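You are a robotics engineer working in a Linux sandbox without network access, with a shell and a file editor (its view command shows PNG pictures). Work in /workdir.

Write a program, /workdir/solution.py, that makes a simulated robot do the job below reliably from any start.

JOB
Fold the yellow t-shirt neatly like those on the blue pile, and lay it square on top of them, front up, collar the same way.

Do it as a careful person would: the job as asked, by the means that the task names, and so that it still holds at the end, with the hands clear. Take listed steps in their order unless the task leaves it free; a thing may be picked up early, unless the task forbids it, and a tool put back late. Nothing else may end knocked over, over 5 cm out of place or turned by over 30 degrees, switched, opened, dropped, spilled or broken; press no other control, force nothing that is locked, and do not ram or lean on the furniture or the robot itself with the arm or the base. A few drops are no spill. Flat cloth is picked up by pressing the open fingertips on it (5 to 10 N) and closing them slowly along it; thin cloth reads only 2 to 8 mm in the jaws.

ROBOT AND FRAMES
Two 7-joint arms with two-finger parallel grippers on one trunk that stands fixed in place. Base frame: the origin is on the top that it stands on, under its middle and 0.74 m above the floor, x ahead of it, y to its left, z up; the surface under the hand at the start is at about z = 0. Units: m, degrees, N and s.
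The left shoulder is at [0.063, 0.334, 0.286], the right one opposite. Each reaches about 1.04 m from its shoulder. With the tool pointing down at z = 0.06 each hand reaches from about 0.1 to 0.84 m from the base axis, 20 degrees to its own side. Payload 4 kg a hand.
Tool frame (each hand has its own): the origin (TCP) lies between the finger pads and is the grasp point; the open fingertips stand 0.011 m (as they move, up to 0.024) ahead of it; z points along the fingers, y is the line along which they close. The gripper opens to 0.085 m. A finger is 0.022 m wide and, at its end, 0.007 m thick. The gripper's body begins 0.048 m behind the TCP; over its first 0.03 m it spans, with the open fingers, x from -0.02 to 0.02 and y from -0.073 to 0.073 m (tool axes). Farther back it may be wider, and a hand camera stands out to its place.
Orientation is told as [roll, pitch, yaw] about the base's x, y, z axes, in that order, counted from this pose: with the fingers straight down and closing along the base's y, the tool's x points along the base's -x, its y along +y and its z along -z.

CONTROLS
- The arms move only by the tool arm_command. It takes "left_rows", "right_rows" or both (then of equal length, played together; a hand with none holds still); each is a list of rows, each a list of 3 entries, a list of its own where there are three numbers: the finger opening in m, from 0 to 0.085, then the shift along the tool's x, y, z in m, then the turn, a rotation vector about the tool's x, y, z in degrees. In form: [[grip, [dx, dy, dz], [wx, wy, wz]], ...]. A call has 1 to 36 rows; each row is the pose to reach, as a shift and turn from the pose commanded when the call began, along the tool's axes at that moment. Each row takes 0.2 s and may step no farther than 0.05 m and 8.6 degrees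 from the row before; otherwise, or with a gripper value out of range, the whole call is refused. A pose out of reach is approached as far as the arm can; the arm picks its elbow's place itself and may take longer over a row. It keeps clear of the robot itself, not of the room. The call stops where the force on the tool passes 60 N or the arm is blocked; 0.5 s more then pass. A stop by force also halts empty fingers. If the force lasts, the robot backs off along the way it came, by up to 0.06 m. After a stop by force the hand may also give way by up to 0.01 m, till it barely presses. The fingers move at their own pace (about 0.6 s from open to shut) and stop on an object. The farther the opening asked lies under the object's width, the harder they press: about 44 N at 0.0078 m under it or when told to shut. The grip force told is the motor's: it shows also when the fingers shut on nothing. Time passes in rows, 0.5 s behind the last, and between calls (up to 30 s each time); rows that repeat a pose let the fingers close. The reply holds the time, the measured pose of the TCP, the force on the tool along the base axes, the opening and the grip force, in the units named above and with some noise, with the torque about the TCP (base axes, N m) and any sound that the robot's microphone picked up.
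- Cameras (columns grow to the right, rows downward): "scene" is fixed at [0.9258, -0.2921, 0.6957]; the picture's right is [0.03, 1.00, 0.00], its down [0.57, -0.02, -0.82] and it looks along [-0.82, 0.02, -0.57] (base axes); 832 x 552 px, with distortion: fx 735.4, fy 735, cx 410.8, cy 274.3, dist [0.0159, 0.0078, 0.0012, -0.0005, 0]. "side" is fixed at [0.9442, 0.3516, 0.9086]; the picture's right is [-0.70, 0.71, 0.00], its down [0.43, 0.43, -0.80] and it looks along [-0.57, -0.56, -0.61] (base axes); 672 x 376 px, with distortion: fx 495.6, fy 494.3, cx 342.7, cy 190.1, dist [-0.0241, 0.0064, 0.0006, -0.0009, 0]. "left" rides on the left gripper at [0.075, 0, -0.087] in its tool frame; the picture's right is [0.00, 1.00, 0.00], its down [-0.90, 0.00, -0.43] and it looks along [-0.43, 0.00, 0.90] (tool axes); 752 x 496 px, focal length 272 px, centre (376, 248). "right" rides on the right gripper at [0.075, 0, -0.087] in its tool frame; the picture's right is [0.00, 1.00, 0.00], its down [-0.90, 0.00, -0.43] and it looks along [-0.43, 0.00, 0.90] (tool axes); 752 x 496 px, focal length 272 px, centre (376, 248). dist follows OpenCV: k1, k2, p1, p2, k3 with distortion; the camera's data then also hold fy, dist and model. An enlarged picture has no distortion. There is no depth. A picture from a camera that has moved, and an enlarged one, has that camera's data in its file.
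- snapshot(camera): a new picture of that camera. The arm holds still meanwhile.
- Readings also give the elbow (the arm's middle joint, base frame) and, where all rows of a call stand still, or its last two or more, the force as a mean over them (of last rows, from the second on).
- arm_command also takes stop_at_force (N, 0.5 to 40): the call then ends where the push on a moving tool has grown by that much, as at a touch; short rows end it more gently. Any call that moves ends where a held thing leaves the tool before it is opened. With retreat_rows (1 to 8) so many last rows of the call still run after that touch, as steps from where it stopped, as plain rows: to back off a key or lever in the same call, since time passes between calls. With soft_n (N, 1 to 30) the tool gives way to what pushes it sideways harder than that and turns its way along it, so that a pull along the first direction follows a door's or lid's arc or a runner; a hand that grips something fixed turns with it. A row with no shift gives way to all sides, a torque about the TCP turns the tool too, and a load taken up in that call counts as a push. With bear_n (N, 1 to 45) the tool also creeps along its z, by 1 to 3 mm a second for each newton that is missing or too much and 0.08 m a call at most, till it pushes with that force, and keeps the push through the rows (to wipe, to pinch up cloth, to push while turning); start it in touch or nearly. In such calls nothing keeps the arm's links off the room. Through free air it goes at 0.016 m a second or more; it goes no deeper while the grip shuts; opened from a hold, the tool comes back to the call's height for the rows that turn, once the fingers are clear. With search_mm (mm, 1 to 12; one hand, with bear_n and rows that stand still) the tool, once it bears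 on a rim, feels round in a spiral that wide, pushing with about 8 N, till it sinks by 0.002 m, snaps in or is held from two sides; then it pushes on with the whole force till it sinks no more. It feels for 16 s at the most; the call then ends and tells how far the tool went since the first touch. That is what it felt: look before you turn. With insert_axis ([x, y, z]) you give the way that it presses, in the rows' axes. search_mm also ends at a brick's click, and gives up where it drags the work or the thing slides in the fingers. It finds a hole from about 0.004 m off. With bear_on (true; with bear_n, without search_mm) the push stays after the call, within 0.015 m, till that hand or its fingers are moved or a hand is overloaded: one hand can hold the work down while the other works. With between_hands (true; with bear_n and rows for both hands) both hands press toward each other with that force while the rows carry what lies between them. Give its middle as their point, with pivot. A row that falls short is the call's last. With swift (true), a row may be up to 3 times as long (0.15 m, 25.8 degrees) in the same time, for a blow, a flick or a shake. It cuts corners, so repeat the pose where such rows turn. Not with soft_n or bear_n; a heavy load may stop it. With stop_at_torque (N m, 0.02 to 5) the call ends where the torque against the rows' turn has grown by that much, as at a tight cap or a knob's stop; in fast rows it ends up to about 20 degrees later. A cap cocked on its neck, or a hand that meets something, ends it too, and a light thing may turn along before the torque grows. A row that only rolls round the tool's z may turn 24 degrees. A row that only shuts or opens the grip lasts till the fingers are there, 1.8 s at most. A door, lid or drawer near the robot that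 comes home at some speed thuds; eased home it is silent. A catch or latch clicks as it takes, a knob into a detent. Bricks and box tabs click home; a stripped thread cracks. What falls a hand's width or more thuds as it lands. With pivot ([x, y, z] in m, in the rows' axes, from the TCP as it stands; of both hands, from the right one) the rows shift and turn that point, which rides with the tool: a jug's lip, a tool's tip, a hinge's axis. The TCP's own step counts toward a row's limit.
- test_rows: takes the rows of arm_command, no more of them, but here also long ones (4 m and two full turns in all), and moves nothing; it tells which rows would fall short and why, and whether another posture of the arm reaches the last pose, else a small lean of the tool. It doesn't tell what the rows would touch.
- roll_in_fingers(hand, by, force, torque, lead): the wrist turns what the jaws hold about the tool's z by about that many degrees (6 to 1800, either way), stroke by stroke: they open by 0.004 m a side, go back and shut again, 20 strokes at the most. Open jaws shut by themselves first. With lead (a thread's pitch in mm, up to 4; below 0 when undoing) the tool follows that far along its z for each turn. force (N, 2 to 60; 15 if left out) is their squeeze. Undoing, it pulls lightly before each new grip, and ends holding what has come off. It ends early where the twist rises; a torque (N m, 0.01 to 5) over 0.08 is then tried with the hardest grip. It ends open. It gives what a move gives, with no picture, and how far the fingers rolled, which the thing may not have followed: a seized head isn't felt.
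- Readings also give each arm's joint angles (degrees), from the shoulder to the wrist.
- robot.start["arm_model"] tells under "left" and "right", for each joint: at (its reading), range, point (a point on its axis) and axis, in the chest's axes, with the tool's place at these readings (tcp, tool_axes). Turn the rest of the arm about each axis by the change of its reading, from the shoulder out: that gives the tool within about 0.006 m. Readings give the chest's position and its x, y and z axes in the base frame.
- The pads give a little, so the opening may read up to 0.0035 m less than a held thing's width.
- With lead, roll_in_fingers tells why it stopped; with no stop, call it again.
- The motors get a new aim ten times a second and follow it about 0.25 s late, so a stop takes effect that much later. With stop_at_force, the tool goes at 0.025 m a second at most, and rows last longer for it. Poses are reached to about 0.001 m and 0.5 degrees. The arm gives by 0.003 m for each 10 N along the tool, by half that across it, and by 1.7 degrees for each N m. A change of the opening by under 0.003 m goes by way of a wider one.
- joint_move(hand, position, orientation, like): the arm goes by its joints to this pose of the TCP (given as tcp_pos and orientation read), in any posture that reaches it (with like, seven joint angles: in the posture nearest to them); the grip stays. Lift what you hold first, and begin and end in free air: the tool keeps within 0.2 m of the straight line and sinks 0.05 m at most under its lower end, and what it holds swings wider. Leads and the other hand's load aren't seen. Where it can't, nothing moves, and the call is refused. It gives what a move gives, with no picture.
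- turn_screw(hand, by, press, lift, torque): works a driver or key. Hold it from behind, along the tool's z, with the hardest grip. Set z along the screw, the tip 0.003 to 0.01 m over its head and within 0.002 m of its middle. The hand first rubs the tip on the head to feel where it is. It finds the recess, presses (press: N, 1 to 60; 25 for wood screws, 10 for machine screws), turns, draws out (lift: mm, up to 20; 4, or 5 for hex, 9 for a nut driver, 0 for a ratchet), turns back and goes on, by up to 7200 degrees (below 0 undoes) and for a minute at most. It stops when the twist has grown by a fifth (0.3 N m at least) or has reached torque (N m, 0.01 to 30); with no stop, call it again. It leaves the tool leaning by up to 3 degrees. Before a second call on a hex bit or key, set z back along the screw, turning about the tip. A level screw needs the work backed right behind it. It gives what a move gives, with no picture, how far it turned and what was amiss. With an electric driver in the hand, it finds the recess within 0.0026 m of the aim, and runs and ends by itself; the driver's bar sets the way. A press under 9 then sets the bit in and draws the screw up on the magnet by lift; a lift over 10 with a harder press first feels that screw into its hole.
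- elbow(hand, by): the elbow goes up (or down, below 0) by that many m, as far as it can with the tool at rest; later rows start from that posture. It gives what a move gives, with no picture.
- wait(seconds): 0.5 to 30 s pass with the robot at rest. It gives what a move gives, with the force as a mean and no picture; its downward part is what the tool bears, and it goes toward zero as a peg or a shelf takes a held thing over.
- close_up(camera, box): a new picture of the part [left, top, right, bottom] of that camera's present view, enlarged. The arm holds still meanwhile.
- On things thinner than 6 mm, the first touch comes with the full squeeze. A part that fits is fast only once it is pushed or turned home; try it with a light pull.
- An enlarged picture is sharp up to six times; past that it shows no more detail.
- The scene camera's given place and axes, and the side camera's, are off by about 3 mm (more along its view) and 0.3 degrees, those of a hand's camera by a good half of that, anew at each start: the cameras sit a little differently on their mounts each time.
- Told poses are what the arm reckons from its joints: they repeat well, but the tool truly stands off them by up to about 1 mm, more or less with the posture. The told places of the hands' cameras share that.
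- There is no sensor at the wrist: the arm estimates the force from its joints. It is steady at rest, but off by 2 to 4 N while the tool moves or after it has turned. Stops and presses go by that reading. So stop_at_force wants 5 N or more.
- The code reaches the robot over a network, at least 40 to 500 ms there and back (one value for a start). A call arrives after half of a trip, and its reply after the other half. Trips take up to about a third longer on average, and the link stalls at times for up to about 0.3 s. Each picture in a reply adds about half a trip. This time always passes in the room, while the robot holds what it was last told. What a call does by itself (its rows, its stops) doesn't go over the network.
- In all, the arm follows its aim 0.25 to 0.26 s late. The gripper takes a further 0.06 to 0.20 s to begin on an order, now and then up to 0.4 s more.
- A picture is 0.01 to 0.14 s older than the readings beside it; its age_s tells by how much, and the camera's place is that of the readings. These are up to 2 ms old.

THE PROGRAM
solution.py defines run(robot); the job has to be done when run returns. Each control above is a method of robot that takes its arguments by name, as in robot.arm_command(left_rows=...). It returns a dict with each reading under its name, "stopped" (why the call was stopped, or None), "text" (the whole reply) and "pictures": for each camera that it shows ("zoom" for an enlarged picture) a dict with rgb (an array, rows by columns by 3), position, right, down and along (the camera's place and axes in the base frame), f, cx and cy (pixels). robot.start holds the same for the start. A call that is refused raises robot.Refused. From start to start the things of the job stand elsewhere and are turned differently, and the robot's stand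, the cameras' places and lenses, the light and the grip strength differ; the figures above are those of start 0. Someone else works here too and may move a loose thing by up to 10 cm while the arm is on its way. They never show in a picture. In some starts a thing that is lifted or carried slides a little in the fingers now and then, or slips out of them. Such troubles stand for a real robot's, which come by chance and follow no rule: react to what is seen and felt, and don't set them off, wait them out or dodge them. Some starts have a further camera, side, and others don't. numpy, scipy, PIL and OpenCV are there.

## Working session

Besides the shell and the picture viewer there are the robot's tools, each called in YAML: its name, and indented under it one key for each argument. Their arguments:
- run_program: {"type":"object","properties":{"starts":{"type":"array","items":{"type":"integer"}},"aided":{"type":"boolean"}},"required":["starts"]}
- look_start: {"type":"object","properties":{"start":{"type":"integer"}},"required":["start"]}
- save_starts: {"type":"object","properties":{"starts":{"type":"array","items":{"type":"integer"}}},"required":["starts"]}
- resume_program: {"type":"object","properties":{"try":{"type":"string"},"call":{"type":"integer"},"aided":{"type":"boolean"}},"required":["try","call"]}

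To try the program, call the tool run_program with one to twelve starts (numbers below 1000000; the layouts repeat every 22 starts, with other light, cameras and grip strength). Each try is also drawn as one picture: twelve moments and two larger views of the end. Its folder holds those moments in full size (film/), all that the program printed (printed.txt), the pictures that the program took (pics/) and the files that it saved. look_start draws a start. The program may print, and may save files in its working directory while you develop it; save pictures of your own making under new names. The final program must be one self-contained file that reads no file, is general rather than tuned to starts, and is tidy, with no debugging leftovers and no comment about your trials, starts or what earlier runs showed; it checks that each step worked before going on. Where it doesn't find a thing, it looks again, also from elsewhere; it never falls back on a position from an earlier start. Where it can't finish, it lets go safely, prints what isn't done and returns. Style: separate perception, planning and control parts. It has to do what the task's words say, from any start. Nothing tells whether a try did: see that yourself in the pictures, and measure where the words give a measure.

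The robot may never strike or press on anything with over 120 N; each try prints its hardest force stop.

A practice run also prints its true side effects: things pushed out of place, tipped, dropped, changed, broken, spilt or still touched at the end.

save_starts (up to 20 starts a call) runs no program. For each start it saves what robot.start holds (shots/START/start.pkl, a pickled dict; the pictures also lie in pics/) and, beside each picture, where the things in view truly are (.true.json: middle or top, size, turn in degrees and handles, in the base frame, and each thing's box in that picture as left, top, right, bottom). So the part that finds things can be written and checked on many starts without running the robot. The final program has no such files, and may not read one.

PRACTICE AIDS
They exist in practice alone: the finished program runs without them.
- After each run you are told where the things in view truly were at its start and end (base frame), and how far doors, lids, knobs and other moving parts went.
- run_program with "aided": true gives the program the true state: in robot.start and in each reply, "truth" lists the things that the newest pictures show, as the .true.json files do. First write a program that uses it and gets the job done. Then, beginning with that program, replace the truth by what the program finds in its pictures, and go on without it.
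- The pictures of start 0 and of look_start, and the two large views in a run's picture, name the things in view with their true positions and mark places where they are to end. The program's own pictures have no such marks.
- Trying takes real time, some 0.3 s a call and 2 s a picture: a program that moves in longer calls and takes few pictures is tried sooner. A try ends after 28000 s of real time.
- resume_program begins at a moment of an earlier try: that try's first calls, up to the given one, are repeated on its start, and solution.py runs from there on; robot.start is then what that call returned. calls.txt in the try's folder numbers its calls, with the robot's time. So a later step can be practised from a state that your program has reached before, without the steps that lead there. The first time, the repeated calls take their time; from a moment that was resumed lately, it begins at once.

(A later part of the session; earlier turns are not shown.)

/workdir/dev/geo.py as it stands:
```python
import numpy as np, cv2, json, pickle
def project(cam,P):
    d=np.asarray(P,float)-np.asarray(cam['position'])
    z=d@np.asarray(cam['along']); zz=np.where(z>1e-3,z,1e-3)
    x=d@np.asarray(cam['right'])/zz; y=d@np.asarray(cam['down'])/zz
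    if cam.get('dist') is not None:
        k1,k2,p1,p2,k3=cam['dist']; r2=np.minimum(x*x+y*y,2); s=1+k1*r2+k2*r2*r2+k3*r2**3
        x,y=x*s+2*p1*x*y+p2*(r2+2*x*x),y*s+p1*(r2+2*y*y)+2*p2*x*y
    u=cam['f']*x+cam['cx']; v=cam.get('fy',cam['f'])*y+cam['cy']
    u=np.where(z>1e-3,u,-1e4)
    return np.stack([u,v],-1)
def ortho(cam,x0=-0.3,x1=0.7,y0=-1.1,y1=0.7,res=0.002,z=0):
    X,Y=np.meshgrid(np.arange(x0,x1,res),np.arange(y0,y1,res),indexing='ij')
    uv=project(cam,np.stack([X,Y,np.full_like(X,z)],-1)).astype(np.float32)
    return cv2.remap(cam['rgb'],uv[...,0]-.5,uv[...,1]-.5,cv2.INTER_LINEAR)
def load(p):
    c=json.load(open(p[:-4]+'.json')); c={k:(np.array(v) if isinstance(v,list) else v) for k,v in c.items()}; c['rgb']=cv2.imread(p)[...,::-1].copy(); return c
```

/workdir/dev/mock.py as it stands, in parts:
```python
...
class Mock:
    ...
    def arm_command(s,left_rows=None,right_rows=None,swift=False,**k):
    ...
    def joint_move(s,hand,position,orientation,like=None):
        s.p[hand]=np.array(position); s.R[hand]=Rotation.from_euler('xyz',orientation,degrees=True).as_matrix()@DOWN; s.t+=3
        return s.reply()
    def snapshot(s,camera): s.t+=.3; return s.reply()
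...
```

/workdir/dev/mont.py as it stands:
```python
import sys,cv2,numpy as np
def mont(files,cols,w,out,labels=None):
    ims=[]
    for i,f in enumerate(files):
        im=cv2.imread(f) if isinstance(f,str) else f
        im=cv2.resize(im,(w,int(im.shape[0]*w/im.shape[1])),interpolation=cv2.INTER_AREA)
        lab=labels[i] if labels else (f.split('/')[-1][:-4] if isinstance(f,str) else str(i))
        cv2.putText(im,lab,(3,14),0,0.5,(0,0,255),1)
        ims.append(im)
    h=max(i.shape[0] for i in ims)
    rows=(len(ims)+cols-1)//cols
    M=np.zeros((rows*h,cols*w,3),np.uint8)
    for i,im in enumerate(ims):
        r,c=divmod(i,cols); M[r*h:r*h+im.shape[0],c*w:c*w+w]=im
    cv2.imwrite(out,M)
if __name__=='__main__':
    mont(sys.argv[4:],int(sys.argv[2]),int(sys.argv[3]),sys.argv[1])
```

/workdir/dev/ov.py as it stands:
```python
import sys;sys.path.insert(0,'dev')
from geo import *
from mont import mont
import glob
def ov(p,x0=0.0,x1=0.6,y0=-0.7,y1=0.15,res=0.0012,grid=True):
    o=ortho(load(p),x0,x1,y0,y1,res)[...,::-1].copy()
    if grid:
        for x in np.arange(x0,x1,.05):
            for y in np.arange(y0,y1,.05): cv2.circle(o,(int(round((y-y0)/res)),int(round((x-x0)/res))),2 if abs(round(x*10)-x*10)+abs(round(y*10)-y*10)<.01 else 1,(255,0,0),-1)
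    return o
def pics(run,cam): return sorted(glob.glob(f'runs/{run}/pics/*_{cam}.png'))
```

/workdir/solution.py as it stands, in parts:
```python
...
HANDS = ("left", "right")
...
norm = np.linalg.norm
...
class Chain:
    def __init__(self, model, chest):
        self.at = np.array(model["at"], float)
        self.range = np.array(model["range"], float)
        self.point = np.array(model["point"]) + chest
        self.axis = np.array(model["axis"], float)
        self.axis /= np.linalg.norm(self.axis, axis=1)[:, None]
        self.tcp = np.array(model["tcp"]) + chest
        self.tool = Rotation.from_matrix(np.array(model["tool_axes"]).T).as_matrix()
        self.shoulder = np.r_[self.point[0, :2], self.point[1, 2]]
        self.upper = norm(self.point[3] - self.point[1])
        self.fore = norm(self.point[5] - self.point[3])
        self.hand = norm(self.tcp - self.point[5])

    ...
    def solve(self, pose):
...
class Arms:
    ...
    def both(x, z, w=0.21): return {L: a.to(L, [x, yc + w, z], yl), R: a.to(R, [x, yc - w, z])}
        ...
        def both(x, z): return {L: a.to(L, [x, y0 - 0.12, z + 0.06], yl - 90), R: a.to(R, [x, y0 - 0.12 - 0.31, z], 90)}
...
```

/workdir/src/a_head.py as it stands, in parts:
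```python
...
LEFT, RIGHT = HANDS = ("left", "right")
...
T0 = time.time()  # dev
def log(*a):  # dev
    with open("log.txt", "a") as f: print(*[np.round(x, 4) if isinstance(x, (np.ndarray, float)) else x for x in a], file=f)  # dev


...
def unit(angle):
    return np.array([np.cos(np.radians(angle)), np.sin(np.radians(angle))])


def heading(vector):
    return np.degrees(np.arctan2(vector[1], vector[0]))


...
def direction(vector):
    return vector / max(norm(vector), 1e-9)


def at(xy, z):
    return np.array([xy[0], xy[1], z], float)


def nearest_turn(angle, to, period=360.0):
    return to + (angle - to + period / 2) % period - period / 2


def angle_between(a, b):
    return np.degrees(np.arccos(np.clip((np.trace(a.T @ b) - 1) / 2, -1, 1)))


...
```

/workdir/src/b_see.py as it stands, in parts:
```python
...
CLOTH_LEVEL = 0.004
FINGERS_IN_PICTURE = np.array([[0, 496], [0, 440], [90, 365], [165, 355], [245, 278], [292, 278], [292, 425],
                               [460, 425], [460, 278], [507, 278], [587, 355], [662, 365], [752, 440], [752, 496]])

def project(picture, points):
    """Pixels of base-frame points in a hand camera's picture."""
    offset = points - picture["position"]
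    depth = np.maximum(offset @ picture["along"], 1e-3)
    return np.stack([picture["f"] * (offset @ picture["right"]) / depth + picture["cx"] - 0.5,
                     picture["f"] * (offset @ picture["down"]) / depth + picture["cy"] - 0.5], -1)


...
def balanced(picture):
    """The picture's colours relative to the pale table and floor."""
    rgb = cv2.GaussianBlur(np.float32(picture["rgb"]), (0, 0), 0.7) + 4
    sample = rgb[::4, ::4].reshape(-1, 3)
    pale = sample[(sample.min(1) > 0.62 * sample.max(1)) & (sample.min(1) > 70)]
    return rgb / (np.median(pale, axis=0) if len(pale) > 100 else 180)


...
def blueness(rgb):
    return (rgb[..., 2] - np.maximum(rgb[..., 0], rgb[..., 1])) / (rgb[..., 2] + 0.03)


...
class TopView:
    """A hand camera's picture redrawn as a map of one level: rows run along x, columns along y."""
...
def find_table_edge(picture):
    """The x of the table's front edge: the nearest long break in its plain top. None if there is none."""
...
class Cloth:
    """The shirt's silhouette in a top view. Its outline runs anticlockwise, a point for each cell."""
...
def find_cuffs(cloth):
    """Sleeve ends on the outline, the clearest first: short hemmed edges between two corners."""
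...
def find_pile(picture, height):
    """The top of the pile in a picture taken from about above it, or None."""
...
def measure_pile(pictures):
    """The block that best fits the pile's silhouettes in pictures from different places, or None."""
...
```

```bash
cd /workdir; cat > src/c_kin.py <<'E'


# ---------------------------------------------------------------------------
# Planning: poses and reach
# ---------------------------------------------------------------------------

SHUT, AJAR, OPEN = 0.0, 0.04, 0.085
FINGERTIP = 0.024
FINGERS_DOWN = np.diag([-1.0, 1.0, -1.0])
UPRIGHT = (0.0, 0.0)


def tilt(lean):
    return Rotation.from_rotvec([lean[1], -lean[0], 0.0], degrees=True).as_matrix()


@dataclass
class Pose:
    """A pose of a tool. Its camera looks towards the yaw and its jaws close across that.

    The lean is a vector in degrees: the way that the fingers point off the vertical.
    """
    position: np.ndarray
    yaw: float
    grip: float = SHUT
    lean: np.ndarray = UPRIGHT

    def __post_init__(self):
        self.position, self.lean = np.array(self.position, float), np.array(self.lean, float)

    @property
    def axes(self):
        return tilt(self.lean) @ Rotation.from_euler("z", self.yaw, degrees=True).as_matrix() @ FINGERS_DOWN

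    @property
    def fingertips(self):
        return self.position + FINGERTIP * self.axes[:, 2]

    def with_fingertips_at(self, point):
        return self.shifted(point - self.fingertips)

    def shifted(self, shift):
        return replace(self, position=self.position + shift)

    def towards(self, other, share):
        return Pose(*(a + share * (b - a) for a, b in zip(vars(self).values(), vars(other).values())))


class Chain:
    """The kinematics of one arm."""

    def __init__(self, model, chest):
        self.rest = np.array(model["at"], float)
        self.ranges = np.array(model["range"], float)
        self.points = np.array(model["point"]) + chest
        self.axes = np.array([direction(np.array(axis, float)) for axis in model["axis"]])
        self.tcp = np.array(model["tcp"]) + chest
        self.tool = Rotation.from_matrix(np.array(model["tool_axes"]).T).as_matrix()
        self.shoulder = np.r_[self.points[0, :2], self.points[1, 2]]
        self.upper_arm = norm(self.points[3] - self.points[1])
        self.forearm = norm(self.points[5] - self.points[3])
        self.hand = norm(self.tcp - self.points[5])

    def forward(self, joints):
        """The tool's position and axes, and each joint's place and axis."""
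        turns = Rotation.from_rotvec(self.axes * np.radians(joints - self.rest)[:, None]).as_matrix()
        rotation, shift = np.eye(3), np.zeros(3)
        points, axes = [], []
        for turn, point, axis in zip(turns, self.points, self.axes):
            points.append(rotation @ point + shift)
            axes.append(rotation @ axis)
            shift = shift + rotation @ (point - turn @ point)
            rotation = rotation @ turn
        return rotation @ self.tcp + shift, rotation @ self.tool, np.array(points), np.array(axes)

    def bearing(self, pose):
        """The heading from the shoulder to the wrist."""
        return heading(pose.position - self.hand * pose.axes[:, 2] - self.shoulder)

    def posture(self, pose):
        """Joint angles for the pose with the elbow up."""
        goal = pose.axes
        seeds = [np.array([self.bearing(pose) * self.axes[0, 2], 25, 0, 95, 0, 60, roll]) for roll in range(-150, 151, 60)]
        joints = min(seeds, key=lambda seed: angle_between(self.forward(seed)[1], goal))
        for _ in range(40):
            position, tool, points, axes = self.forward(joints)
            error = np.r_[pose.position - position, 0.3 * Rotation.from_matrix(goal @ tool.T).as_rotvec()]
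            if norm(error) < 3e-4:
                break
            jacobian = np.vstack([np.cross(axes, position - points).T, 0.3 * axes.T])
            jacobian[:, 2] = 0
            step = np.degrees(jacobian.T @ np.linalg.solve(jacobian @ jacobian.T + 1e-4 * np.eye(6), error))
            joints = np.clip(joints + step * 20 / max(np.abs(step).max(), 20), *self.ranges.T)
        self.residual = norm(error)  # dev
        return joints

    def at_ease(self, position, leans):
        """Which of these leans leave the elbow and the wrist well inside their ranges."""
        size = np.radians(norm(leans, axis=1))
        fingers = np.c_[np.radians(leans) * np.sinc(size / np.pi)[:, None], -np.cos(size)]
        wrist = position - self.hand * fingers - self.shoulder
        reach, radius = norm(wrist, axis=1), norm(wrist[:, :2], axis=1)
        cosine = (reach ** 2 + self.forearm ** 2 - self.upper_arm ** 2) / (2 * reach * self.forearm)
        slope = np.arctan2(wrist[:, 2], radius) - np.arccos(np.clip(cosine, -1, 1))
        forearm = np.c_[wrist[:, :2] * (np.cos(slope) / radius)[:, None], np.sin(slope)]
        return ((reach > 0.258) & (radius > 0.2) & (reach < self.upper_arm + self.forearm - 0.02)
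                & ((forearm * fingers).sum(1) > np.cos(np.radians(108))))

    def leaned(self, pose, level_jaws=False):
        """The pose leaning just as much more as the arm needs to reach it, or None."""
        offset = (pose.position - self.shoulder)[:2]
        way = direction(offset) * (1 if norm(offset) > 0.4 or pose.position[2] > 0.45 else -1)
        if level_jaws:
            way = unit(pose.yaw) * np.sign(unit(pose.yaw) @ way)
        leans = pose.lean + np.arange(0, 60, 0.5)[:, None] * way
        reached = self.at_ease(pose.position, leans)
        return replace(pose, lean=leans[np.argmax(reached)]) if reached.any() else None
E
cat > src/e_arms.py <<'E'


# ---------------------------------------------------------------------------
# Control: the arms
# ---------------------------------------------------------------------------

class Setback(Exception):
    """A step did not work out."""


class Arms:
    """Moves the tools through poses and keeps track of where they are."""

    ROW_SHIFT, ROW_TURN, ROWS_PER_CALL = 0.048, 8.4, 36

    def __init__(self, robot):
        self.robot = robot
        self.readings = robot.start
        chest = np.array(robot.start["chest position"])
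        self.chains = {hand: Chain(robot.start["arm_model"][hand], chest) for hand in HANDS}
        self.poses = {hand: self.measured(hand, min(self.gap(hand), OPEN)) for hand in HANDS}

    def gap(self, hand):
        return self.readings[f"{hand}_finger_gap"]

    def holds(self, hand):
        return self.poses[hand].grip == SHUT and self.gap(hand) > 0.0007

    def measured(self, hand, grip):
        axes = Rotation.from_euler("xyz", self.readings[f"{hand}_orientation"], degrees=True).as_matrix() @ FINGERS_DOWN
        lean = unit(heading(axes[:, 2])) * np.degrees(np.arctan2(norm(axes[:2, 2]), -axes[2, 2]))
        pose = Pose(self.readings[f"{hand}_tcp_pos"], heading(-(tilt(lean).T @ axes)[:, 0]), grip, lean)
        chain, joints = self.chains[hand], self.readings[f"{hand}_joint angles"]
        return replace(pose, yaw=nearest_turn(pose.yaw, chain.bearing(pose) + 180 + joints[6] * chain.axes[0, 2]))

    def reachable(self, hand, pose):
        return self.chains[hand].leaned(pose) or pose

    def picture(self, hand):
        self.readings = self.robot.snapshot(camera=hand)
        for t in self.readings.get("truth", []):  # dev
            if "yellow" in t["name"]: log("    truth", {k: v for k, v in t.items() if k not in ("name", "box")})  # dev
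        return self.readings["pictures"][hand]

    def path(self, start, goal, step):
        """For each hand the poses, one a row, that lead from its start to its goal."""
        count = max(1, *(int(np.ceil(max(norm(goal[hand].position - start[hand].position) / step,
                                         abs(goal[hand].yaw - start[hand].yaw) / self.ROW_TURN))) for hand in start))
        while count < 150:
            path = {hand: [self.reachable(hand, start[hand].towards(goal[hand], row / count))
                           for row in range(1, count)] + [goal[hand]] for hand in start}
            if all(angle_between(a.axes, b.axes) <= self.ROW_TURN
                   for hand in start for a, b in zip([start[hand]] + path[hand], path[hand])):
                return path
            count += 1 + count // 8
        raise Setback("the arms cannot follow the way")

    def move(self, *legs, step=ROW_SHIFT):
        """Passes through the legs, each a pose for one hand or both."""
        start = {hand: self.poses[hand] for hand in HANDS if any(hand in leg for leg in legs)}
        paths = {hand: [] for hand in start}
        for leg in legs:
            goal = {hand: self.reachable(hand, leg[hand]) if hand in leg else start[hand] for hand in start}
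            for hand, poses in self.path(start, goal, step).items():
                paths[hand] += poses
            start = goal
        for first in range(0, max(map(len, paths.values())), self.ROWS_PER_CALL):
            self.play({hand: poses[first:first + self.ROWS_PER_CALL] for hand, poses in paths.items()})

    def rows(self, hand, poses):
        origin, back = self.poses[hand].position, self.poses[hand].axes.T
        return [[float(np.clip(pose.grip, SHUT, OPEN)), (back @ (pose.position - origin)).tolist(),
                 Rotation.from_matrix(back @ pose.axes).as_rotvec(degrees=True).tolist()] for pose in poses]

    def play(self, paths):
        self.readings = self.robot.arm_command(**{f"{hand}_rows": self.rows(hand, paths[hand]) for hand in paths})
        goals = {hand: poses[-1] for hand, poses in paths.items()}
        self.poses.update(goals); self.report("rows %d" % max(map(len, paths.values())))  # dev
        reached = {hand: self.measured(hand, goal.grip) for hand, goal in goals.items()}
        short = any(norm(reached[hand].position - goal.position) > 0.02 for hand, goal in goals.items())
        if self.readings["stopped"] or short or "out of reach" in self.readings["text"]:
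            self.poses.update(reached)
            raise Setback(f"a move ended early ({self.readings['stopped'] or 'out of reach'})")
        self.poses.update(goals)

    def swing(self, hand, pose):
        """Brings an empty hand to the pose by way of its joints, with the elbow up."""
        pose = replace(self.reachable(hand, pose), grip=self.poses[hand].grip)
        orientation = Rotation.from_matrix(pose.axes @ FINGERS_DOWN).as_euler("xyz", degrees=True)
        try:
            self.readings = self.robot.joint_move(hand=hand, position=pose.position.tolist(),
                                                  orientation=orientation.tolist(),
                                                  like=self.chains[hand].posture(pose).tolist())
        except self.robot.Refused:
            log("swing refused", traceback.format_exc()[-300:])  # dev
            self.move({hand: pose})
        else:
            self.poses[hand] = self.measured(hand, pose.grip) if self.readings["stopped"] else pose
            self.report("swing")  # dev

    def report(self, tag):  # dev
        r = self.readings  # dev
        who = "/".join(f.name for f in traceback.extract_stack()[:-1] if f.filename == __file__ and f.name not in ("run", "play", "move"))  # dev
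        log(f"[{who} {tag}] t={r['clock']:.1f} wall={time.time() - T0:.0f}" + (f" STOP={r['stopped']}" if r["stopped"] else ""))  # dev
        for h in HANDS:  # dev
            log("   ", h[0], np.array(r[h + "_tcp_pos"]), "yaw %.0f" % self.poses[h].yaw, np.round(self.poses[h].lean), "F", r[h + "_ft_force"], "gap", r[h + "_finger_gap"], r[h + "_grasp_force"], "q", np.round(r[h + "_joint angles"]).astype(int), "err %.4f" % norm(self.poses[h].position - r[h + "_tcp_pos"]))  # dev
        extra = [l for l in r["text"].split("\n") if l and not l.startswith(("left_", "right_", "chest", "clock")) and "joints allow" not in l]  # dev
        if extra: log("    NOTE", extra)  # dev
E
cat > dev/e4.py <<'E'


def run(robot):
    a = Arms(robot)
    def go(tag, *legs):
        log("==", tag)
        try: a.move(*legs); return True
        except Setback as e: log("SETBACK", e); return False
    def test(tag, *legs):
        rows = {h + "_rows": a.rows(h, [a.reachable(h, l[h]) for l in legs]) for h in legs[0]}
        try: log("TEST", tag, [l for l in robot.test_rows(**rows)["text"].split("\n") if not l.startswith(("left_", "right_", "chest", "clock"))])
        except robot.Refused as e: log("TEST", tag, "refused", e)
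    a.swing(LEFT, Pose([0.345, 0.2, 0.36], 180)); a.swing(RIGHT, Pose([0.345, -0.3, 0.42], 180))
    a.picture(LEFT); a.picture(RIGHT)
    p = [t for t in a.readings["truth"] if "blue" in t["name"] and t["centre"][2] > 0.02]
    if not p: a.picture(LEFT); p = [t for t in a.readings["truth"] if "blue" in t["name"] and t["centre"][2] > 0.02]
    px, py = p[0]["centre"][:2]
    c = [t for t in a.readings["truth"] if "yellow" in t["name"]][0]["centre"]
    go("look", {LEFT: Pose([px + 0.02, py, 0.3], 180, OPEN), RIGHT: Pose([c[0] + 0.02, c[1] - 0.03, 0.3], 180, OPEN)})
    a.picture(LEFT); a.picture(RIGHT)
    go("look2", {LEFT: Pose([px + 0.25, py + 0.1, 0.25], 180, OPEN, (-35, -10))})
    a.picture(LEFT)
    for xa in (0.2, 0.25, 0.3):
        for yh in (-0.47, -0.55):
            go("cross", {LEFT: Pose([xa + 0.02, -0.1, 0.28], 90, SHUT, (0, -40)), RIGHT: Pose([xa + 0.17, -0.1, 0.28], 180, SHUT, (-8, 0))})
            def two(y, z, g=SHUT): return {LEFT: a.chains[LEFT].leaned(Pose([xa + 0.02, y, z], 90, g, (0, -40)), True) or Pose([xa + 0.02, y, z], 90, g, (0, -60)), RIGHT: Pose([xa + 0.17, y, z], 180, g, (-8, 0))}
            test(f"Linner {xa} {yh}", two(yh + 0.22, 0.2), two(yh + 0.01, 0.1, AJAR), two(yh + 0.01, 0.024, AJAR), two(yh + 0.08, 0.14), two(yh + 0.22, 0.2), two(yh + 0.42, 0.04))
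    for w in (0.16, 0.14):
        for s in (0, 10):
            def two(x, y, z, yaw=180, l=(0, 0)):
                d = unit(yaw)
                return {LEFT: Pose(at([x, y] + d * w / 2, z), yaw - 180, AJAR, -d * s + l), RIGHT: Pose(at([x, y] - d * w / 2, z), yaw, AJAR, d * s + l)}
            test(f"pick {w} {s}", two(0.33, -0.08, 0.15), two(0.33, -0.08, 0.024), two(0.33, -0.25, 0.3), two(px + 0.12, py, 0.3, 90), two(px - 0.095, py, 0.07, 90, (-15, 0)))
E
cat src/a_head.py src/b_see.py src/c_kin.py src/e_arms.py dev/e4.py > solution.py; python3 -c "import solution"
```

```text
(no output)
```

run_program:
  starts: [0,1,3,4,6,7,9,16,17,18,20,21]
  aided: true

```text
start 0: the program ran to its end; ended at 35 s after 25 calls; force stops 0; side effects: none; picture: runs/006_start0/film.png
truly, at the start (base frame, m): yellow t-shirt middle [0.286, -0.252, 0.035], its own corners (two of the hem, then the upper outer ends) [[0.33, -0.236, 0.003], [0.288, -0.239, 0.001], [0.225, -0.192, 0.001], [0.328, -0.347, 0.001]], the middle of its top edge [0.237, -0.278, 0.007], 21% lying open; folded blue t-shirt middle [0.339, 0.125, 0.031], turned 91.0 degrees; folded blue t-shirt middle [0.34, 0.133, 0.01], turned 89.0 degrees
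truly, at the end (base frame, m): yellow t-shirt middle [0.286, -0.252, 0.035], its own corners (two of the hem, then the upper outer ends) [[0.33, -0.236, 0.003], [0.288, -0.239, 0.001], [0.225, -0.192, 0.001], [0.328, -0.347, 0.001]], the middle of its top edge [0.237, -0.278, 0.007], 21% lying open; folded blue t-shirt middle [0.339, 0.125, 0.031], turned 91.0 degrees; folded blue t-shirt middle [0.34, 0.133, 0.01], turned 89.0 degrees

start 1: the program ran to its end; ended at 31 s after 25 calls; force stops 0; side effects: none; picture: runs/006_start1/film.png
truly, at the start (base frame, m): yellow t-shirt middle [0.3, -0.295, 0.035], its own corners (two of the hem, then the upper outer ends) [[0.346, -0.298, 0.003], [0.307, -0.284, 0.001], [0.269, -0.215, 0.001], [0.3, -0.4, 0.001]], the middle of its top edge [0.245, -0.299, 0.007], 21% lying open; folded blue t-shirt middle [0.289, 0.125, 0.031], turned 91.0 degrees; folded blue t-shirt middle [0.29, 0.133, 0.01], turned 89.0 degrees
truly, at the end (base frame, m): yellow t-shirt middle [0.3, -0.295, 0.035], its own corners (two of the hem, then the upper outer ends) [[0.346, -0.298, 0.003], [0.307, -0.284, 0.001], [0.269, -0.215, 0.001], [0.3, -0.4, 0.001]], the middle of its top edge [0.245, -0.299, 0.007], 21% lying open; folded blue t-shirt middle [0.289, 0.125, 0.031], turned 91.0 degrees; folded blue t-shirt middle [0.29, 0.133, 0.01], turned 89.0 degrees

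start 3: the program ran to its end; ended at 33 s after 25 calls; force stops 0; side effects: none; picture: runs/006_start3/film.png
truly, at the start (base frame, m): yellow t-shirt middle [0.292, -0.099, 0.035], its own corners (two of the hem, then the upper outer ends) [[0.334, -0.079, 0.003], [0.293, -0.086, 0.001], [0.225, -0.046, 0.001], [0.344, -0.19, 0.001]], the middle of its top edge [0.246, -0.13, 0.007], 21% lying open; folded blue t-shirt middle [0.289, 0.275, 0.031], turned 91.0 degrees
truly, at the end (base frame, m): yellow t-shirt middle [0.292, -0.099, 0.035], its own corners (two of the hem, then the upper outer ends) [[0.334, -0.079, 0.003], [0.293, -0.086, 0.001], [0.225, -0.046, 0.001], [0.344, -0.19, 0.001]], the middle of its top edge [0.246, -0.13, 0.007], 21% lying open

start 4: the program ran to its end; ended at 34 s after 25 calls; force stops 0; side effects: none; picture: runs/006_start4/film.png
truly, at the start (base frame, m): yellow t-shirt middle [0.26, -0.254, 0.035], its own corners (two of the hem, then the upper outer ends) [[0.305, -0.242, 0.003], [0.263, -0.241, 0.001], [0.205, -0.188, 0.001], [0.293, -0.353, 0.001]], the middle of its top edge [0.209, -0.275, 0.007], 21% lying open; folded blue t-shirt middle [0.239, 0.075, 0.031], turned 91.0 degrees; folded blue t-shirt middle [0.24, 0.083, 0.01], turned 89.0 degrees
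truly, at the end (base frame, m): yellow t-shirt middle [0.26, -0.254, 0.035], its own corners (two of the hem, then the upper outer ends) [[0.305, -0.242, 0.003], [0.263, -0.241, 0.001], [0.205, -0.188, 0.001], [0.293, -0.353, 0.001]], the middle of its top edge [0.209, -0.275, 0.007], 21% lying open; folded blue t-shirt middle [0.239, 0.075, 0.031], turned 91.0 degrees; folded blue t-shirt middle [0.24, 0.083, 0.01], turned 89.0 degrees

start 6: the program ran to its end; ended at 34 s after 25 calls; force stops 0; side effects: none; picture: runs/006_start6/film.png
truly, at the start (base frame, m): yellow t-shirt middle [0.261, -0.32, 0.035], its own corners (two of the hem, then the upper outer ends) [[0.305, -0.334, 0.003], [0.27, -0.311, 0.001], [0.248, -0.236, 0.001], [0.238, -0.422, 0.001]], the middle of its top edge [0.206, -0.312, 0.007], 21% lying open; folded blue t-shirt middle [0.339, 0.025, 0.031], turned 91.0 degrees; folded blue t-shirt middle [0.34, 0.033, 0.01], turned 89.0 degrees
truly, at the end (base frame, m): yellow t-shirt middle [0.261, -0.32, 0.035], its own corners (two of the hem, then the upper outer ends) [[0.305, -0.334, 0.003], [0.27, -0.311, 0.001], [0.248, -0.236, 0.001], [0.238, -0.422, 0.001]], the middle of its top edge [0.206, -0.312, 0.007], 21% lying open; folded blue t-shirt middle [0.339, 0.025, 0.031], turned 91.0 degrees; folded blue t-shirt middle [0.34, 0.033, 0.01], turned 89.0 degrees

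start 7: the program ran to its end; ended at 32 s after 25 calls; force stops 0; side effects: none; picture: runs/006_start7/film.png
truly, at the start (base frame, m): yellow t-shirt middle [0.324, -0.065, 0.035], its own corners (two of the hem, then the upper outer ends) [[0.368, -0.053, 0.003], [0.327, -0.052, 0.001], [0.267, 0.0, 0.001], [0.358, -0.163, 0.001]], the middle of its top edge [0.273, -0.087, 0.007], 21% lying open; folded blue t-shirt middle [0.339, 0.325, 0.031], turned 91.0 degrees; folded blue t-shirt middle [0.34, 0.333, 0.01], turned 89.0 degrees
truly, at the end (base frame, m): yellow t-shirt middle [0.324, -0.065, 0.035], its own corners (two of the hem, then the upper outer ends) [[0.368, -0.053, 0.003], [0.327, -0.052, 0.001], [0.267, 0.0, 0.001], [0.358, -0.163, 0.001]], the middle of its top edge [0.273, -0.087, 0.007], 21% lying open

start 9: the program ran to its end; ended at 34 s after 25 calls; force stops 0; side effects: none; picture: runs/006_start9/film.png
truly, at the start (base frame, m): yellow t-shirt middle [0.298, -0.066, 0.035], its own corners (two of the hem, then the upper outer ends) [[0.339, -0.044, 0.003], [0.298, -0.053, 0.001], [0.228, -0.017, 0.001], [0.355, -0.154, 0.001]], the middle of its top edge [0.254, -0.1, 0.006], 20% lying open
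truly, at the end (base frame, m): yellow t-shirt middle [0.298, -0.066, 0.035], its own corners (two of the hem, then the upper outer ends) [[0.339, -0.044, 0.003], [0.298, -0.053, 0.001], [0.228, -0.017, 0.001], [0.355, -0.154, 0.001]], the middle of its top edge [0.254, -0.1, 0.006], 20% lying open

start 16: the program ran to its end; ended at 40 s after 25 calls; force stops 0; side effects: none; picture: runs/006_start16/film.png
truly, at the start (base frame, m): yellow t-shirt middle [0.286, -0.278, 0.035], its own corners (two of the hem, then the upper outer ends) [[0.331, -0.268, 0.003], [0.29, -0.265, 0.001], [0.233, -0.211, 0.001], [0.316, -0.378, 0.001]], the middle of its top edge [0.234, -0.298, 0.007], 21% lying open; folded blue t-shirt middle [0.239, 0.125, 0.031], turned 91.0 degrees; folded blue t-shirt middle [0.24, 0.133, 0.01], turned 89.0 degrees
truly, at the end (base frame, m): yellow t-shirt middle [0.286, -0.278, 0.035], its own corners (two of the hem, then the upper outer ends) [[0.331, -0.268, 0.003], [0.29, -0.265, 0.001], [0.233, -0.211, 0.001], [0.316, -0.378, 0.001]], the middle of its top edge [0.234, -0.298, 0.007], 21% lying open; folded blue t-shirt middle [0.239, 0.125, 0.031], turned 91.0 degrees; folded blue t-shirt middle [0.24, 0.133, 0.01], turned 89.0 degrees

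start 17: the program ran to its end; ended at 33 s after 25 calls; force stops 0; side effects: none; picture: runs/006_start17/film.png
truly, at the start (base frame, m): yellow t-shirt middle [0.248, -0.251, 0.035], its own corners (two of the hem, then the upper outer ends) [[0.293, -0.239, 0.003], [0.251, -0.238, 0.001], [0.192, -0.186, 0.001], [0.281, -0.35, 0.001]], the middle of its top edge [0.197, -0.272, 0.007], 21% lying open
truly, at the end (base frame, m): yellow t-shirt middle [0.248, -0.251, 0.035], its own corners (two of the hem, then the upper outer ends) [[0.293, -0.239, 0.003], [0.251, -0.238, 0.001], [0.192, -0.186, 0.001], [0.281, -0.35, 0.001]], the middle of its top edge [0.197, -0.272, 0.007], 21% lying open; folded blue t-shirt middle [0.239, 0.175, 0.031], turned 91.0 degrees; folded blue t-shirt middle [0.24, 0.183, 0.01], turned 89.0 degrees

start 18: the program ran to its end; ended at 33 s after 25 calls; force stops 0; side effects: none; picture: runs/006_start18/film.png
truly, at the start (base frame, m): yellow t-shirt middle [0.31, -0.056, 0.035], its own corners (two of the hem, then the upper outer ends) [[0.354, -0.041, 0.003], [0.312, -0.043, 0.001], [0.25, 0.005, 0.001], [0.35, -0.152, 0.001]], the middle of its top edge [0.261, -0.081, 0.007], 21% lying open
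truly, at the end (base frame, m): yellow t-shirt middle [0.31, -0.056, 0.035], its own corners (two of the hem, then the upper outer ends) [[0.354, -0.041, 0.003], [0.312, -0.043, 0.001], [0.25, 0.005, 0.001], [0.35, -0.152, 0.001]], the middle of its top edge [0.261, -0.081, 0.007], 21% lying open

start 20: the program ran to its end; ended at 35 s after 25 calls; force stops 0; side effects: none; picture: runs/006_start20/film.png
truly, at the start (base frame, m): yellow t-shirt middle [0.308, -0.371, 0.035], its own corners (two of the hem, then the upper outer ends) [[0.354, -0.373, 0.003], [0.315, -0.36, 0.001], [0.275, -0.292, 0.001], [0.31, -0.475, 0.001]], the middle of its top edge [0.253, -0.376, 0.007], 21% lying open; folded blue t-shirt middle [0.289, 0.025, 0.031], turned 91.0 degrees; folded blue t-shirt middle [0.29, 0.033, 0.01], turned 89.0 degrees
truly, at the end (base frame, m): yellow t-shirt middle [0.308, -0.371, 0.035], its own corners (two of the hem, then the upper outer ends) [[0.354, -0.373, 0.003], [0.315, -0.36, 0.001], [0.275, -0.292, 0.001], [0.31, -0.475, 0.001]], the middle of its top edge [0.253, -0.376, 0.007], 21% lying open; folded blue t-shirt middle [0.289, 0.025, 0.031], turned 91.0 degrees; folded blue t-shirt middle [0.29, 0.033, 0.01], turned 89.0 degrees

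start 21: the program ran to its end; ended at 37 s after 25 calls; force stops 0; side effects: none; picture: runs/006_start21/film.png
truly, at the start (base frame, m): yellow t-shirt middle [0.312, -0.197, 0.035], its own corners (two of the hem, then the upper outer ends) [[0.358, -0.194, 0.003], [0.317, -0.185, 0.001], [0.269, -0.123, 0.001], [0.327, -0.301, 0.001]], the middle of its top edge [0.258, -0.21, 0.007], 21% lying open
truly, at the end (base frame, m): yellow t-shirt middle [0.312, -0.197, 0.035], its own corners (two of the hem, then the upper outer ends) [[0.358, -0.194, 0.003], [0.317, -0.185, 0.001], [0.269, -0.123, 0.001], [0.327, -0.301, 0.001]], the middle of its top edge [0.258, -0.21, 0.007], 21% lying open; folded blue t-shirt middle [0.289, 0.225, 0.031], turned 91.0 degrees; folded blue t-shirt middle [0.29, 0.233, 0.01], turned 89.0 degrees
```

```bash
cd /workdir; ls runs/006_start0; grep -E "TEST|SETBACK|NOTE" runs/006_start0/log.txt | cut -c1-520; echo; grep -h "wall" runs/006_start*/log.txt | tail -2; for s in 3 7 16 17 20; do echo $s; grep -E "TEST pick 0.16 10|SETBACK|refused" runs/006_start$s/log.txt | cut -c1-400; done
```

```text
calls.txt
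film
film.png
log.txt
pics
printed.txt
solution.py
TEST Linner 0.2 -0.47 ['left hand would fall short: row 6 (row 6: joint 4 at its end (1 is at the shoulder); short by 0.056 m and 4.0 degrees; no clear posture reaches the last pose from here; it does with the tool turned by [-15.0, 0.0, 0.0] degrees about the base axes)']
TEST Linner 0.2 -0.55 ['every row is in reach']
TEST Linner 0.25 -0.47 ['every row is in reach']
TEST Linner 0.25 -0.55 ['every row is in reach']
TEST Linner 0.3 -0.47 ['every row is in reach']
TEST Linner 0.3 -0.55 ['every row is in reach']
TEST pick 0.16 0 ['left hand would fall short: row 3, 4, 5 (row 3: the arm would meet the other arm; short by 0.041 m and 0.0 degrees; another posture of the arm reaches the last pose)']
TEST pick 0.16 10 ['left hand would fall short: row 4, 5 (row 4: joint 6, 7 at its end (1 is at the shoulder); short by 0.036 m and 6.0 degrees; another posture of the arm reaches the last pose)']
TEST pick 0.14 0 ['left hand would fall short: row 3, 4, 5 (row 3: the arm would meet the other arm; short by 0.062 m and 0.0 degrees; another posture of the arm reaches the last pose)']
TEST pick 0.14 10 ['left hand would fall short: row 4, 5 (row 4: joint 6, 7 at its end (1 is at the shoulder); short by 0.032 m and 6.0 degrees; another posture of the arm reaches the last pose)']

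[go rows 2] t=32.2 wall=66
[go rows 1] t=33.2 wall=69
3
TEST pick 0.16 10 ['left hand would fall short: row 4, 5 (row 4: joint 6, 7 at its end (1 is at the shoulder); short by 0.068 m and 10.0 degrees; another posture of the arm reaches the last pose)']
7
TEST pick 0.16 10 ['left hand would fall short: row 3, 4, 5 (row 3: the arm would meet the other arm; short by 0.007 m and 0.0 degrees; another posture of the arm reaches the last pose)']
16
TEST pick 0.16 10 ['every row is in reach']
17
TEST pick 0.16 10 ['every row is in reach']
20
TEST pick 0.16 10 ['left hand would fall short: row 3 (row 3: the arm would meet the other arm; short by 0.007 m and 0.0 degrees; another posture of the arm reaches the last pose)']
```

```bash
cd /workdir; python3 - <<'E'
s=open('dev/e4.py').read()
i=s.index('    c = [t for')
s=s[:i]+'''    E = px + 0.18
    def two(x, y, z, yaw=180, l=(0, 0), w=0.15, s=(10, 10)):
        d = unit(yaw)
        return {LEFT: Pose(at([x, y] + d * w / 2, z), yaw, AJAR, -d * s[0] + l), RIGHT: Pose(at([x, y] - d * w / 2, z), yaw, AJAR, d * s[1] + l)}
    yc = min(py - 0.14, -0.04); xc = min(E - 0.115, 0.36)
    go("pre", two(xc, yc, 0.3, w=0.25))
    for w in (0.15, 0.13):
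        for s in ((0, 0), (8, 8), (5, 15), (12, 12), (10, 20), (15, 25)):
            k = dict(w=w, s=s)
            test(f"pick {w} {s}", two(xc, yc, 0.15, **k), two(xc, yc, 0.024, l=(0, -10), **k), two(xc, yc - 0.1, 0.2, **k), two(xc + 0.03, yc - 0.08, 0.3, 165, **k), two(px + 0.13, py, 0.3, 90, **k), two(px, py, 0.18, 90, **k), two(px - 0.095, py, 0.07, 90, (-15, 0), **k))
'''
open('dev/e4.py','w').write(s)
E
cat src/a_head.py src/b_see.py src/c_kin.py src/e_arms.py dev/e4.py > solution.py; python3 -c "import solution"; python3 - <<'E'
import sys; sys.path.insert(0,'dev')
from ov import *
fs=[]
for s in (4,9,20):
    l,r=pics(f'006_start{s}','left'),pics(f'006_start{s}','right')
    fs+=[l[1],r[1],l[-2],l[-1],r[-1]]
mont(fs,5,390,'dev/m.png')
E
```

```text
(no output)
```

run_program:
  starts: [3,17,20]
  aided: true

```text
start 3: the program ran to its end; ended at 23 s after 17 calls; force stops 0; side effects: none; picture: runs/007_start3/film.png
truly, at the start (base frame, m): yellow t-shirt middle [0.292, -0.099, 0.035], its own corners (two of the hem, then the upper outer ends) [[0.334, -0.079, 0.003], [0.293, -0.086, 0.001], [0.225, -0.046, 0.001], [0.344, -0.19, 0.001]], the middle of its top edge [0.246, -0.13, 0.007], 21% lying open; folded blue t-shirt middle [0.289, 0.275, 0.031], turned 91.0 degrees
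truly, at the end (base frame, m): yellow t-shirt middle [0.292, -0.099, 0.035], its own corners (two of the hem, then the upper outer ends) [[0.334, -0.079, 0.003], [0.293, -0.086, 0.001], [0.225, -0.046, 0.001], [0.344, -0.19, 0.001]], the middle of its top edge [0.246, -0.13, 0.007], 21% lying open; folded blue t-shirt middle [0.289, 0.275, 0.031], turned 91.0 degrees; folded blue t-shirt middle [0.29, 0.283, 0.01], turned 89.0 degrees

start 17: the program ran to its end; ended at 22 s after 17 calls; force stops 0; side effects: none; picture: runs/007_start17/film.png
truly, at the start (base frame, m): yellow t-shirt middle [0.248, -0.251, 0.035], its own corners (two of the hem, then the upper outer ends) [[0.293, -0.239, 0.003], [0.251, -0.238, 0.001], [0.192, -0.186, 0.001], [0.281, -0.35, 0.001]], the middle of its top edge [0.197, -0.272, 0.007], 21% lying open
truly, at the end (base frame, m): yellow t-shirt middle [0.248, -0.251, 0.035], its own corners (two of the hem, then the upper outer ends) [[0.293, -0.239, 0.003], [0.251, -0.238, 0.001], [0.192, -0.186, 0.001], [0.281, -0.35, 0.001]], the middle of its top edge [0.197, -0.272, 0.007], 21% lying open; folded blue t-shirt middle [0.239, 0.175, 0.031], turned 91.0 degrees; folded blue t-shirt middle [0.24, 0.183, 0.01], turned 89.0 degrees

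start 20: the program ran to its end; ended at 22 s after 17 calls; force stops 0; side effects: none; picture: runs/007_start20/film.png
truly, at the start (base frame, m): yellow t-shirt middle [0.308, -0.371, 0.035], its own corners (two of the hem, then the upper outer ends) [[0.354, -0.373, 0.003], [0.315, -0.36, 0.001], [0.275, -0.292, 0.001], [0.31, -0.475, 0.001]], the middle of its top edge [0.253, -0.376, 0.007], 21% lying open; folded blue t-shirt middle [0.289, 0.025, 0.031], turned 91.0 degrees; folded blue t-shirt middle [0.29, 0.033, 0.01], turned 89.0 degrees
truly, at the end (base frame, m): yellow t-shirt middle [0.308, -0.371, 0.035], its own corners (two of the hem, then the upper outer ends) [[0.354, -0.373, 0.003], [0.315, -0.36, 0.001], [0.275, -0.292, 0.001], [0.31, -0.475, 0.001]], the middle of its top edge [0.253, -0.376, 0.007], 21% lying open; folded blue t-shirt middle [0.289, 0.025, 0.031], turned 91.0 degrees; folded blue t-shirt middle [0.29, 0.033, 0.01], turned 89.0 degrees
```

```bash
cd /workdir; for s in 3 17 20; do echo $s; grep -E "TEST|SETBACK|refused" runs/007_start$s/log.txt | cut -c1-190; done
```

```text
3
TEST pick 0.15 (0, 0) ['every row is in reach']
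TEST pick 0.15 (8, 8) ['every row is in reach']
TEST pick 0.15 (5, 15) ['every row is in reach']
TEST pick 0.15 (12, 12) ['every row is in reach']
TEST pick 0.15 (10, 20) ['every row is in reach']
TEST pick 0.15 (15, 25) ['every row is in reach']
TEST pick 0.13 (0, 0) ['every row is in reach']
TEST pick 0.13 (8, 8) ['every row is in reach']
TEST pick 0.13 (5, 15) ['every row is in reach']
TEST pick 0.13 (12, 12) ['every row is in reach']
TEST pick 0.13 (10, 20) ['every row is in reach']
TEST pick 0.13 (15, 25) ['every row is in reach']
17
TEST pick 0.15 (0, 0) ['every row is in reach']
TEST pick 0.15 (8, 8) ['every row is in reach']
TEST pick 0.15 (5, 15) ['every row is in reach']
TEST pick 0.15 (12, 12) ['every row is in reach']
TEST pick 0.15 (10, 20) ['every row is in reach']
TEST pick 0.15 (15, 25) ['every row is in reach']
TEST pick 0.13 (0, 0) ['every row is in reach']
TEST pick 0.13 (8, 8) ['every row is in reach']
TEST pick 0.13 (5, 15) ['every row is in reach']
TEST pick 0.13 (12, 12) ['every row is in reach']
TEST pick 0.13 (10, 20) ['every row is in reach']
TEST pick 0.13 (15, 25) ['every row is in reach']
20
TEST pick 0.15 (0, 0) ['every row is in reach']
TEST pick 0.15 (8, 8) ['every row is in reach']
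TEST pick 0.15 (5, 15) ['every row is in reach']
TEST pick 0.15 (12, 12) ['every row is in reach']
TEST pick 0.15 (10, 20) ['every row is in reach']
TEST pick 0.15 (15, 25) ['every row is in reach']
TEST pick 0.13 (0, 0) ['left hand would fall short: row 4 (row 4: the arm would meet the other arm; short by 0.063 m and 9.0 degrees; another posture of the arm reaches the last pose)']
TEST pick 0.13 (8, 8) ['every row is in reach']
TEST pick 0.13 (5, 15) ['every row is in reach']
TEST pick 0.13 (12, 12) ['every row is in reach']
TEST pick 0.13 (10, 20) ['every row is in reach']
TEST pick 0.13 (15, 25) ['every row is in reach']
```

View /workdir/dev/m.png

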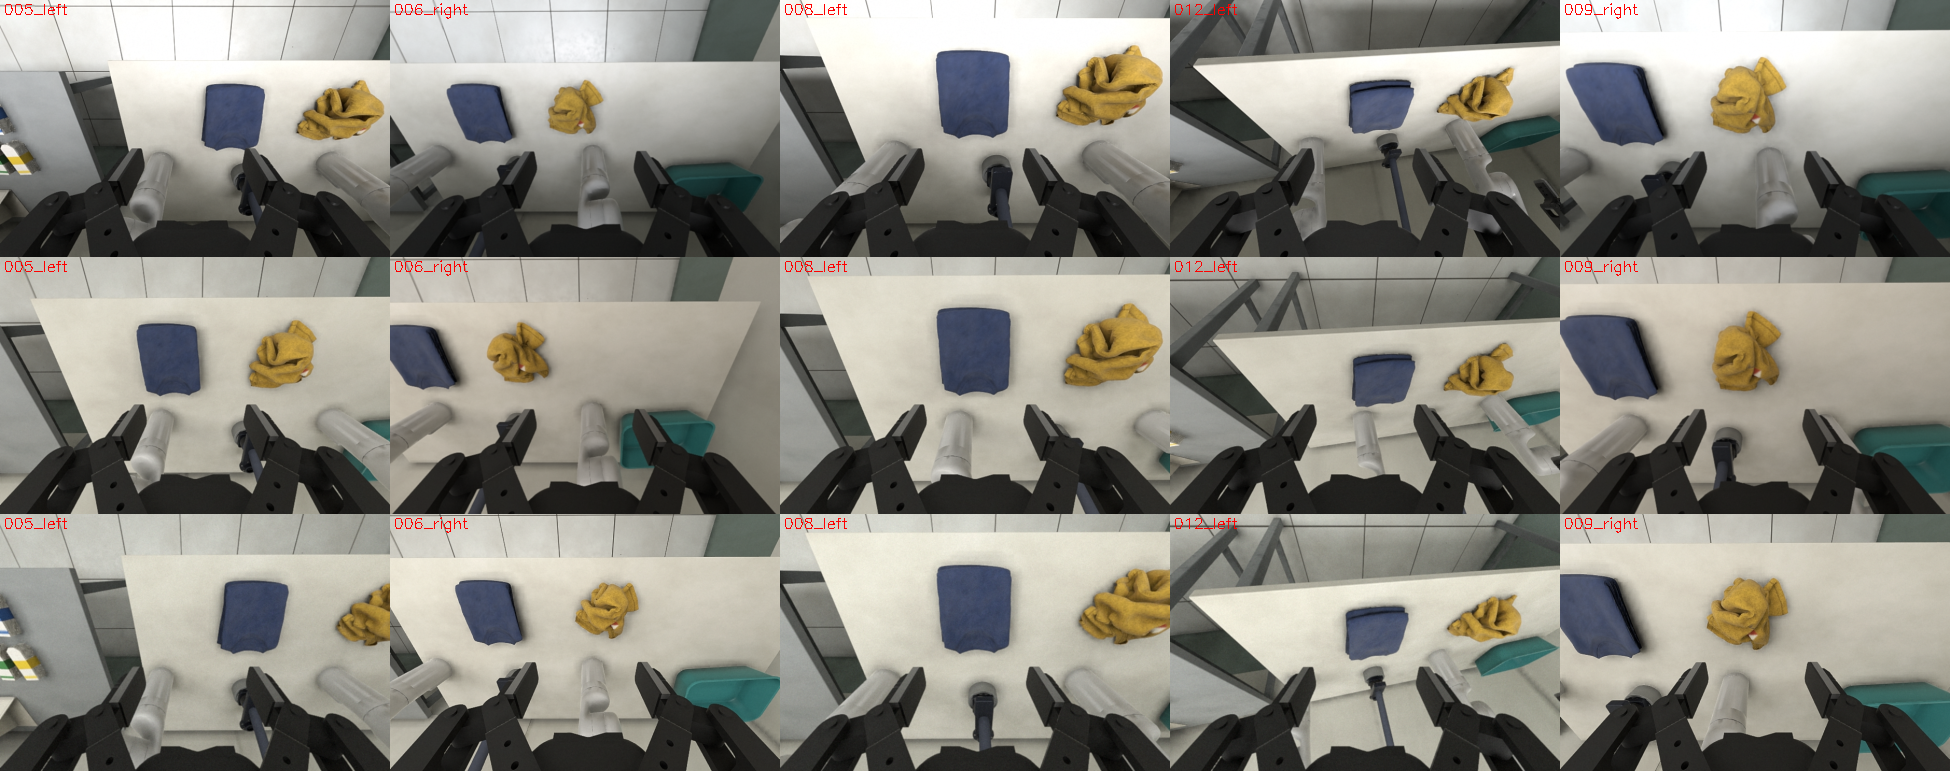

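```bash
cd /workdir; python3 - <<'E'
import re
s=open('src/b_see.py').read()
i=s.index('FINGERS_IN_PICTURE ='); j=s.index('\n\n\ndef project')
s=s[:i]+'''FINGERS_IN_PICTURE = np.array([[0, 496], [0, 440], [90, 365], [165, 355], [245, 274], [507, 274], [587, 355],
                               [662, 365], [752, 440], [752, 496]])'''+s[j:]
open('src/b_see.py','w').write(s)
E
cat src/a_head.py src/b_see.py src/c_kin.py src/e_arms.py > solution.py; cat > dev/t.py <<'E'
import sys; sys.path.insert(0,'dev'); sys.path.insert(0,'.')
from ov import *
import solution as S, time
np.set_printoptions(precision=3,suppress=True)
for s in (0,1,3,4,6,7,9,16,17,18,20,21):
    l,r=[load(p) for p in pics(f'006_start{s}','left')],[load(p) for p in pics(f'006_start{s}','right')]
    t=time.time()
    e=[S.find_table_edge(p) for p in (l[0],r[0],l[1],r[1])]
    b=S.find_pile(l[-2],0.036); m=S.measure_pile([l[1],r[1],l[-1],l[-2]]); m2=S.measure_pile([l[-1],l[-2]])
    c=S.Cloth(S.TopView(r[-1])); cu=S.find_cuffs(c)
    f=lambda b: None if b is None else (b.centre,round(S.heading(b.up)),np.array([b.length,b.width,b.height]))
    print(s,np.array([x or 0 for x in e]),*f(b),'|',*f(m),'|',f(m2)[2],'cuff',cu[0].tip,np.array([x.score for x in cu]),'%.1f'%(time.time()-t))
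E
python3 dev/t.py
```

```text
Traceback (most recent call last):
  File "/workdir/dev/t.py", line 12, in <module>
    print(s,np.array([x or 0 for x in e]),*f(b),'|',*f(m),'|',f(m2)[2],'cuff',cu[0].tip,np.array([x.score for x in cu]),'%.1f'%(time.time()-t))
                                                              ~~~~~^^^
TypeError: 'NoneType' object is not subscriptable
```

```bash
cd /workdir; sed -i "s/f(m2)\[2\]/m2 and f(m2)[2]/; s/\*f(m),/*(f(m) or ()),/" dev/t.py; python3 dev/t.py; python3 - <<'E'
import sys; sys.path.insert(0,'dev'); sys.path.insert(0,'.')
from ov import *
import solution as S
ims=[]
for s in (0,4,17):
    for p in pics(f'006_start{s}','left')[-2:]:
        c=load(p); b=S.blueness(S.balanced(c))
        im=c['rgb'][...,::-1].copy()
        for k in cv2.findContours(np.uint8(b>0.17),cv2.RETR_LIST,cv2.CHAIN_APPROX_NONE)[0]: im[k[:,0,1],k[:,0,0]]=(0,0,255)
        ims.append(im[80:330,260:520])
mont(ims,6,320,'dev/m.png')
E
```

```text
0 [0.52  0.522 0.522 0.518] [0.348 0.124] -179 [0.217 0.18  0.036] | [0.347 0.126] -179 [0.215 0.18  0.04 ] | None cuff [ 0.327 -0.354] [-0.455 -1.555] 0.4
1 [0.47  0.47  0.47  0.468] [0.295 0.126] -178 [0.217 0.178 0.036] | [0.294 0.127] -178 [0.219 0.18  0.032] | None cuff [ 0.299 -0.413] [ 0.199 -1.036 -1.422] 0.4
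3 [0.468 0.466 0.468 0.468] [0.294 0.277] -179 [0.218 0.18  0.036] | [0.294 0.277] -179 [0.218 0.178 0.036] | None cuff [ 0.35 -0.2 ] [ 0.609 -1.502 -1.868] 0.4
4 [0.416 0.42  0.42  0.416] [0.248 0.077] -178 [0.217 0.179 0.036] | [0.244 0.079] -178 [0.223 0.188 0.023] | [0.226 0.191 0.019] cuff [ 0.294 -0.362] [-0.152 -0.854 -1.626] 0.3
6 [0.516 0.52  0.518 0.516] [0.347 0.024] -178 [0.218 0.179 0.036] | [0.345 0.026] -178 [0.219 0.182 0.034] | None cuff [ 0.235 -0.431] [ 0.57  -1.184] 0.4
7 [0.516 0.518 0.52  0.514] [0.346 0.327] -178 [0.216 0.178 0.036] | [0.345 0.328] -178 [0.217 0.176 0.034] | None cuff [ 0.358 -0.171] [-0.675 -1.576] 0.3
9 [0.468 0.472 0.47  0.466] [0.297 0.275] -179 [0.216 0.178 0.036] | [0.296 0.275] -179 [0.22  0.18  0.029] | None cuff [ 0.357 -0.16 ] [-0.033 -1.275 -1.974] 0.4
16 [0.418 0.418 0.388 0.418] [0.246 0.127] -178 [0.219 0.18  0.036] | [0.243 0.128] -178 [0.223 0.188 0.026] | [0.224 0.19  0.025] cuff [ 0.317 -0.385] [-0.49  -1.626] 0.3
17 [0.418 0.424 0.42  0.416] [0.248 0.173] -179 [0.216 0.179 0.036] | [0.245 0.175] -179 [0.218 0.187 0.028] | [0.221 0.189 0.025] cuff [ 0.283 -0.36 ] [ 0.358 -1.4   -1.548] 0.4
18 [0.468 0.47  0.47  0.466] [0.296 0.275] -178 [0.217 0.18  0.036] | [0.294 0.275] -178 [0.222 0.181 0.029] | None cuff [ 0.351 -0.162] [ 0.296 -1.486] 0.3
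20 [0.47  0.468 0.47  0.47 ] [0.295 0.026] -178 [0.219 0.18  0.036] | [0.295 0.027] -178 [0.221 0.183 0.031] | None cuff [ 0.311 -0.484] [ 0.068 -1.196 -1.389] 0.4
21 [0.466 0.47  0.468 0.468] [0.297 0.224] -178 [0.215 0.178 0.036] | [0.295 0.225] -178 [0.218 0.177 0.031] | None cuff [ 0.329 -0.313] [ 0.331 -0.977 -1.629] 0.3
```

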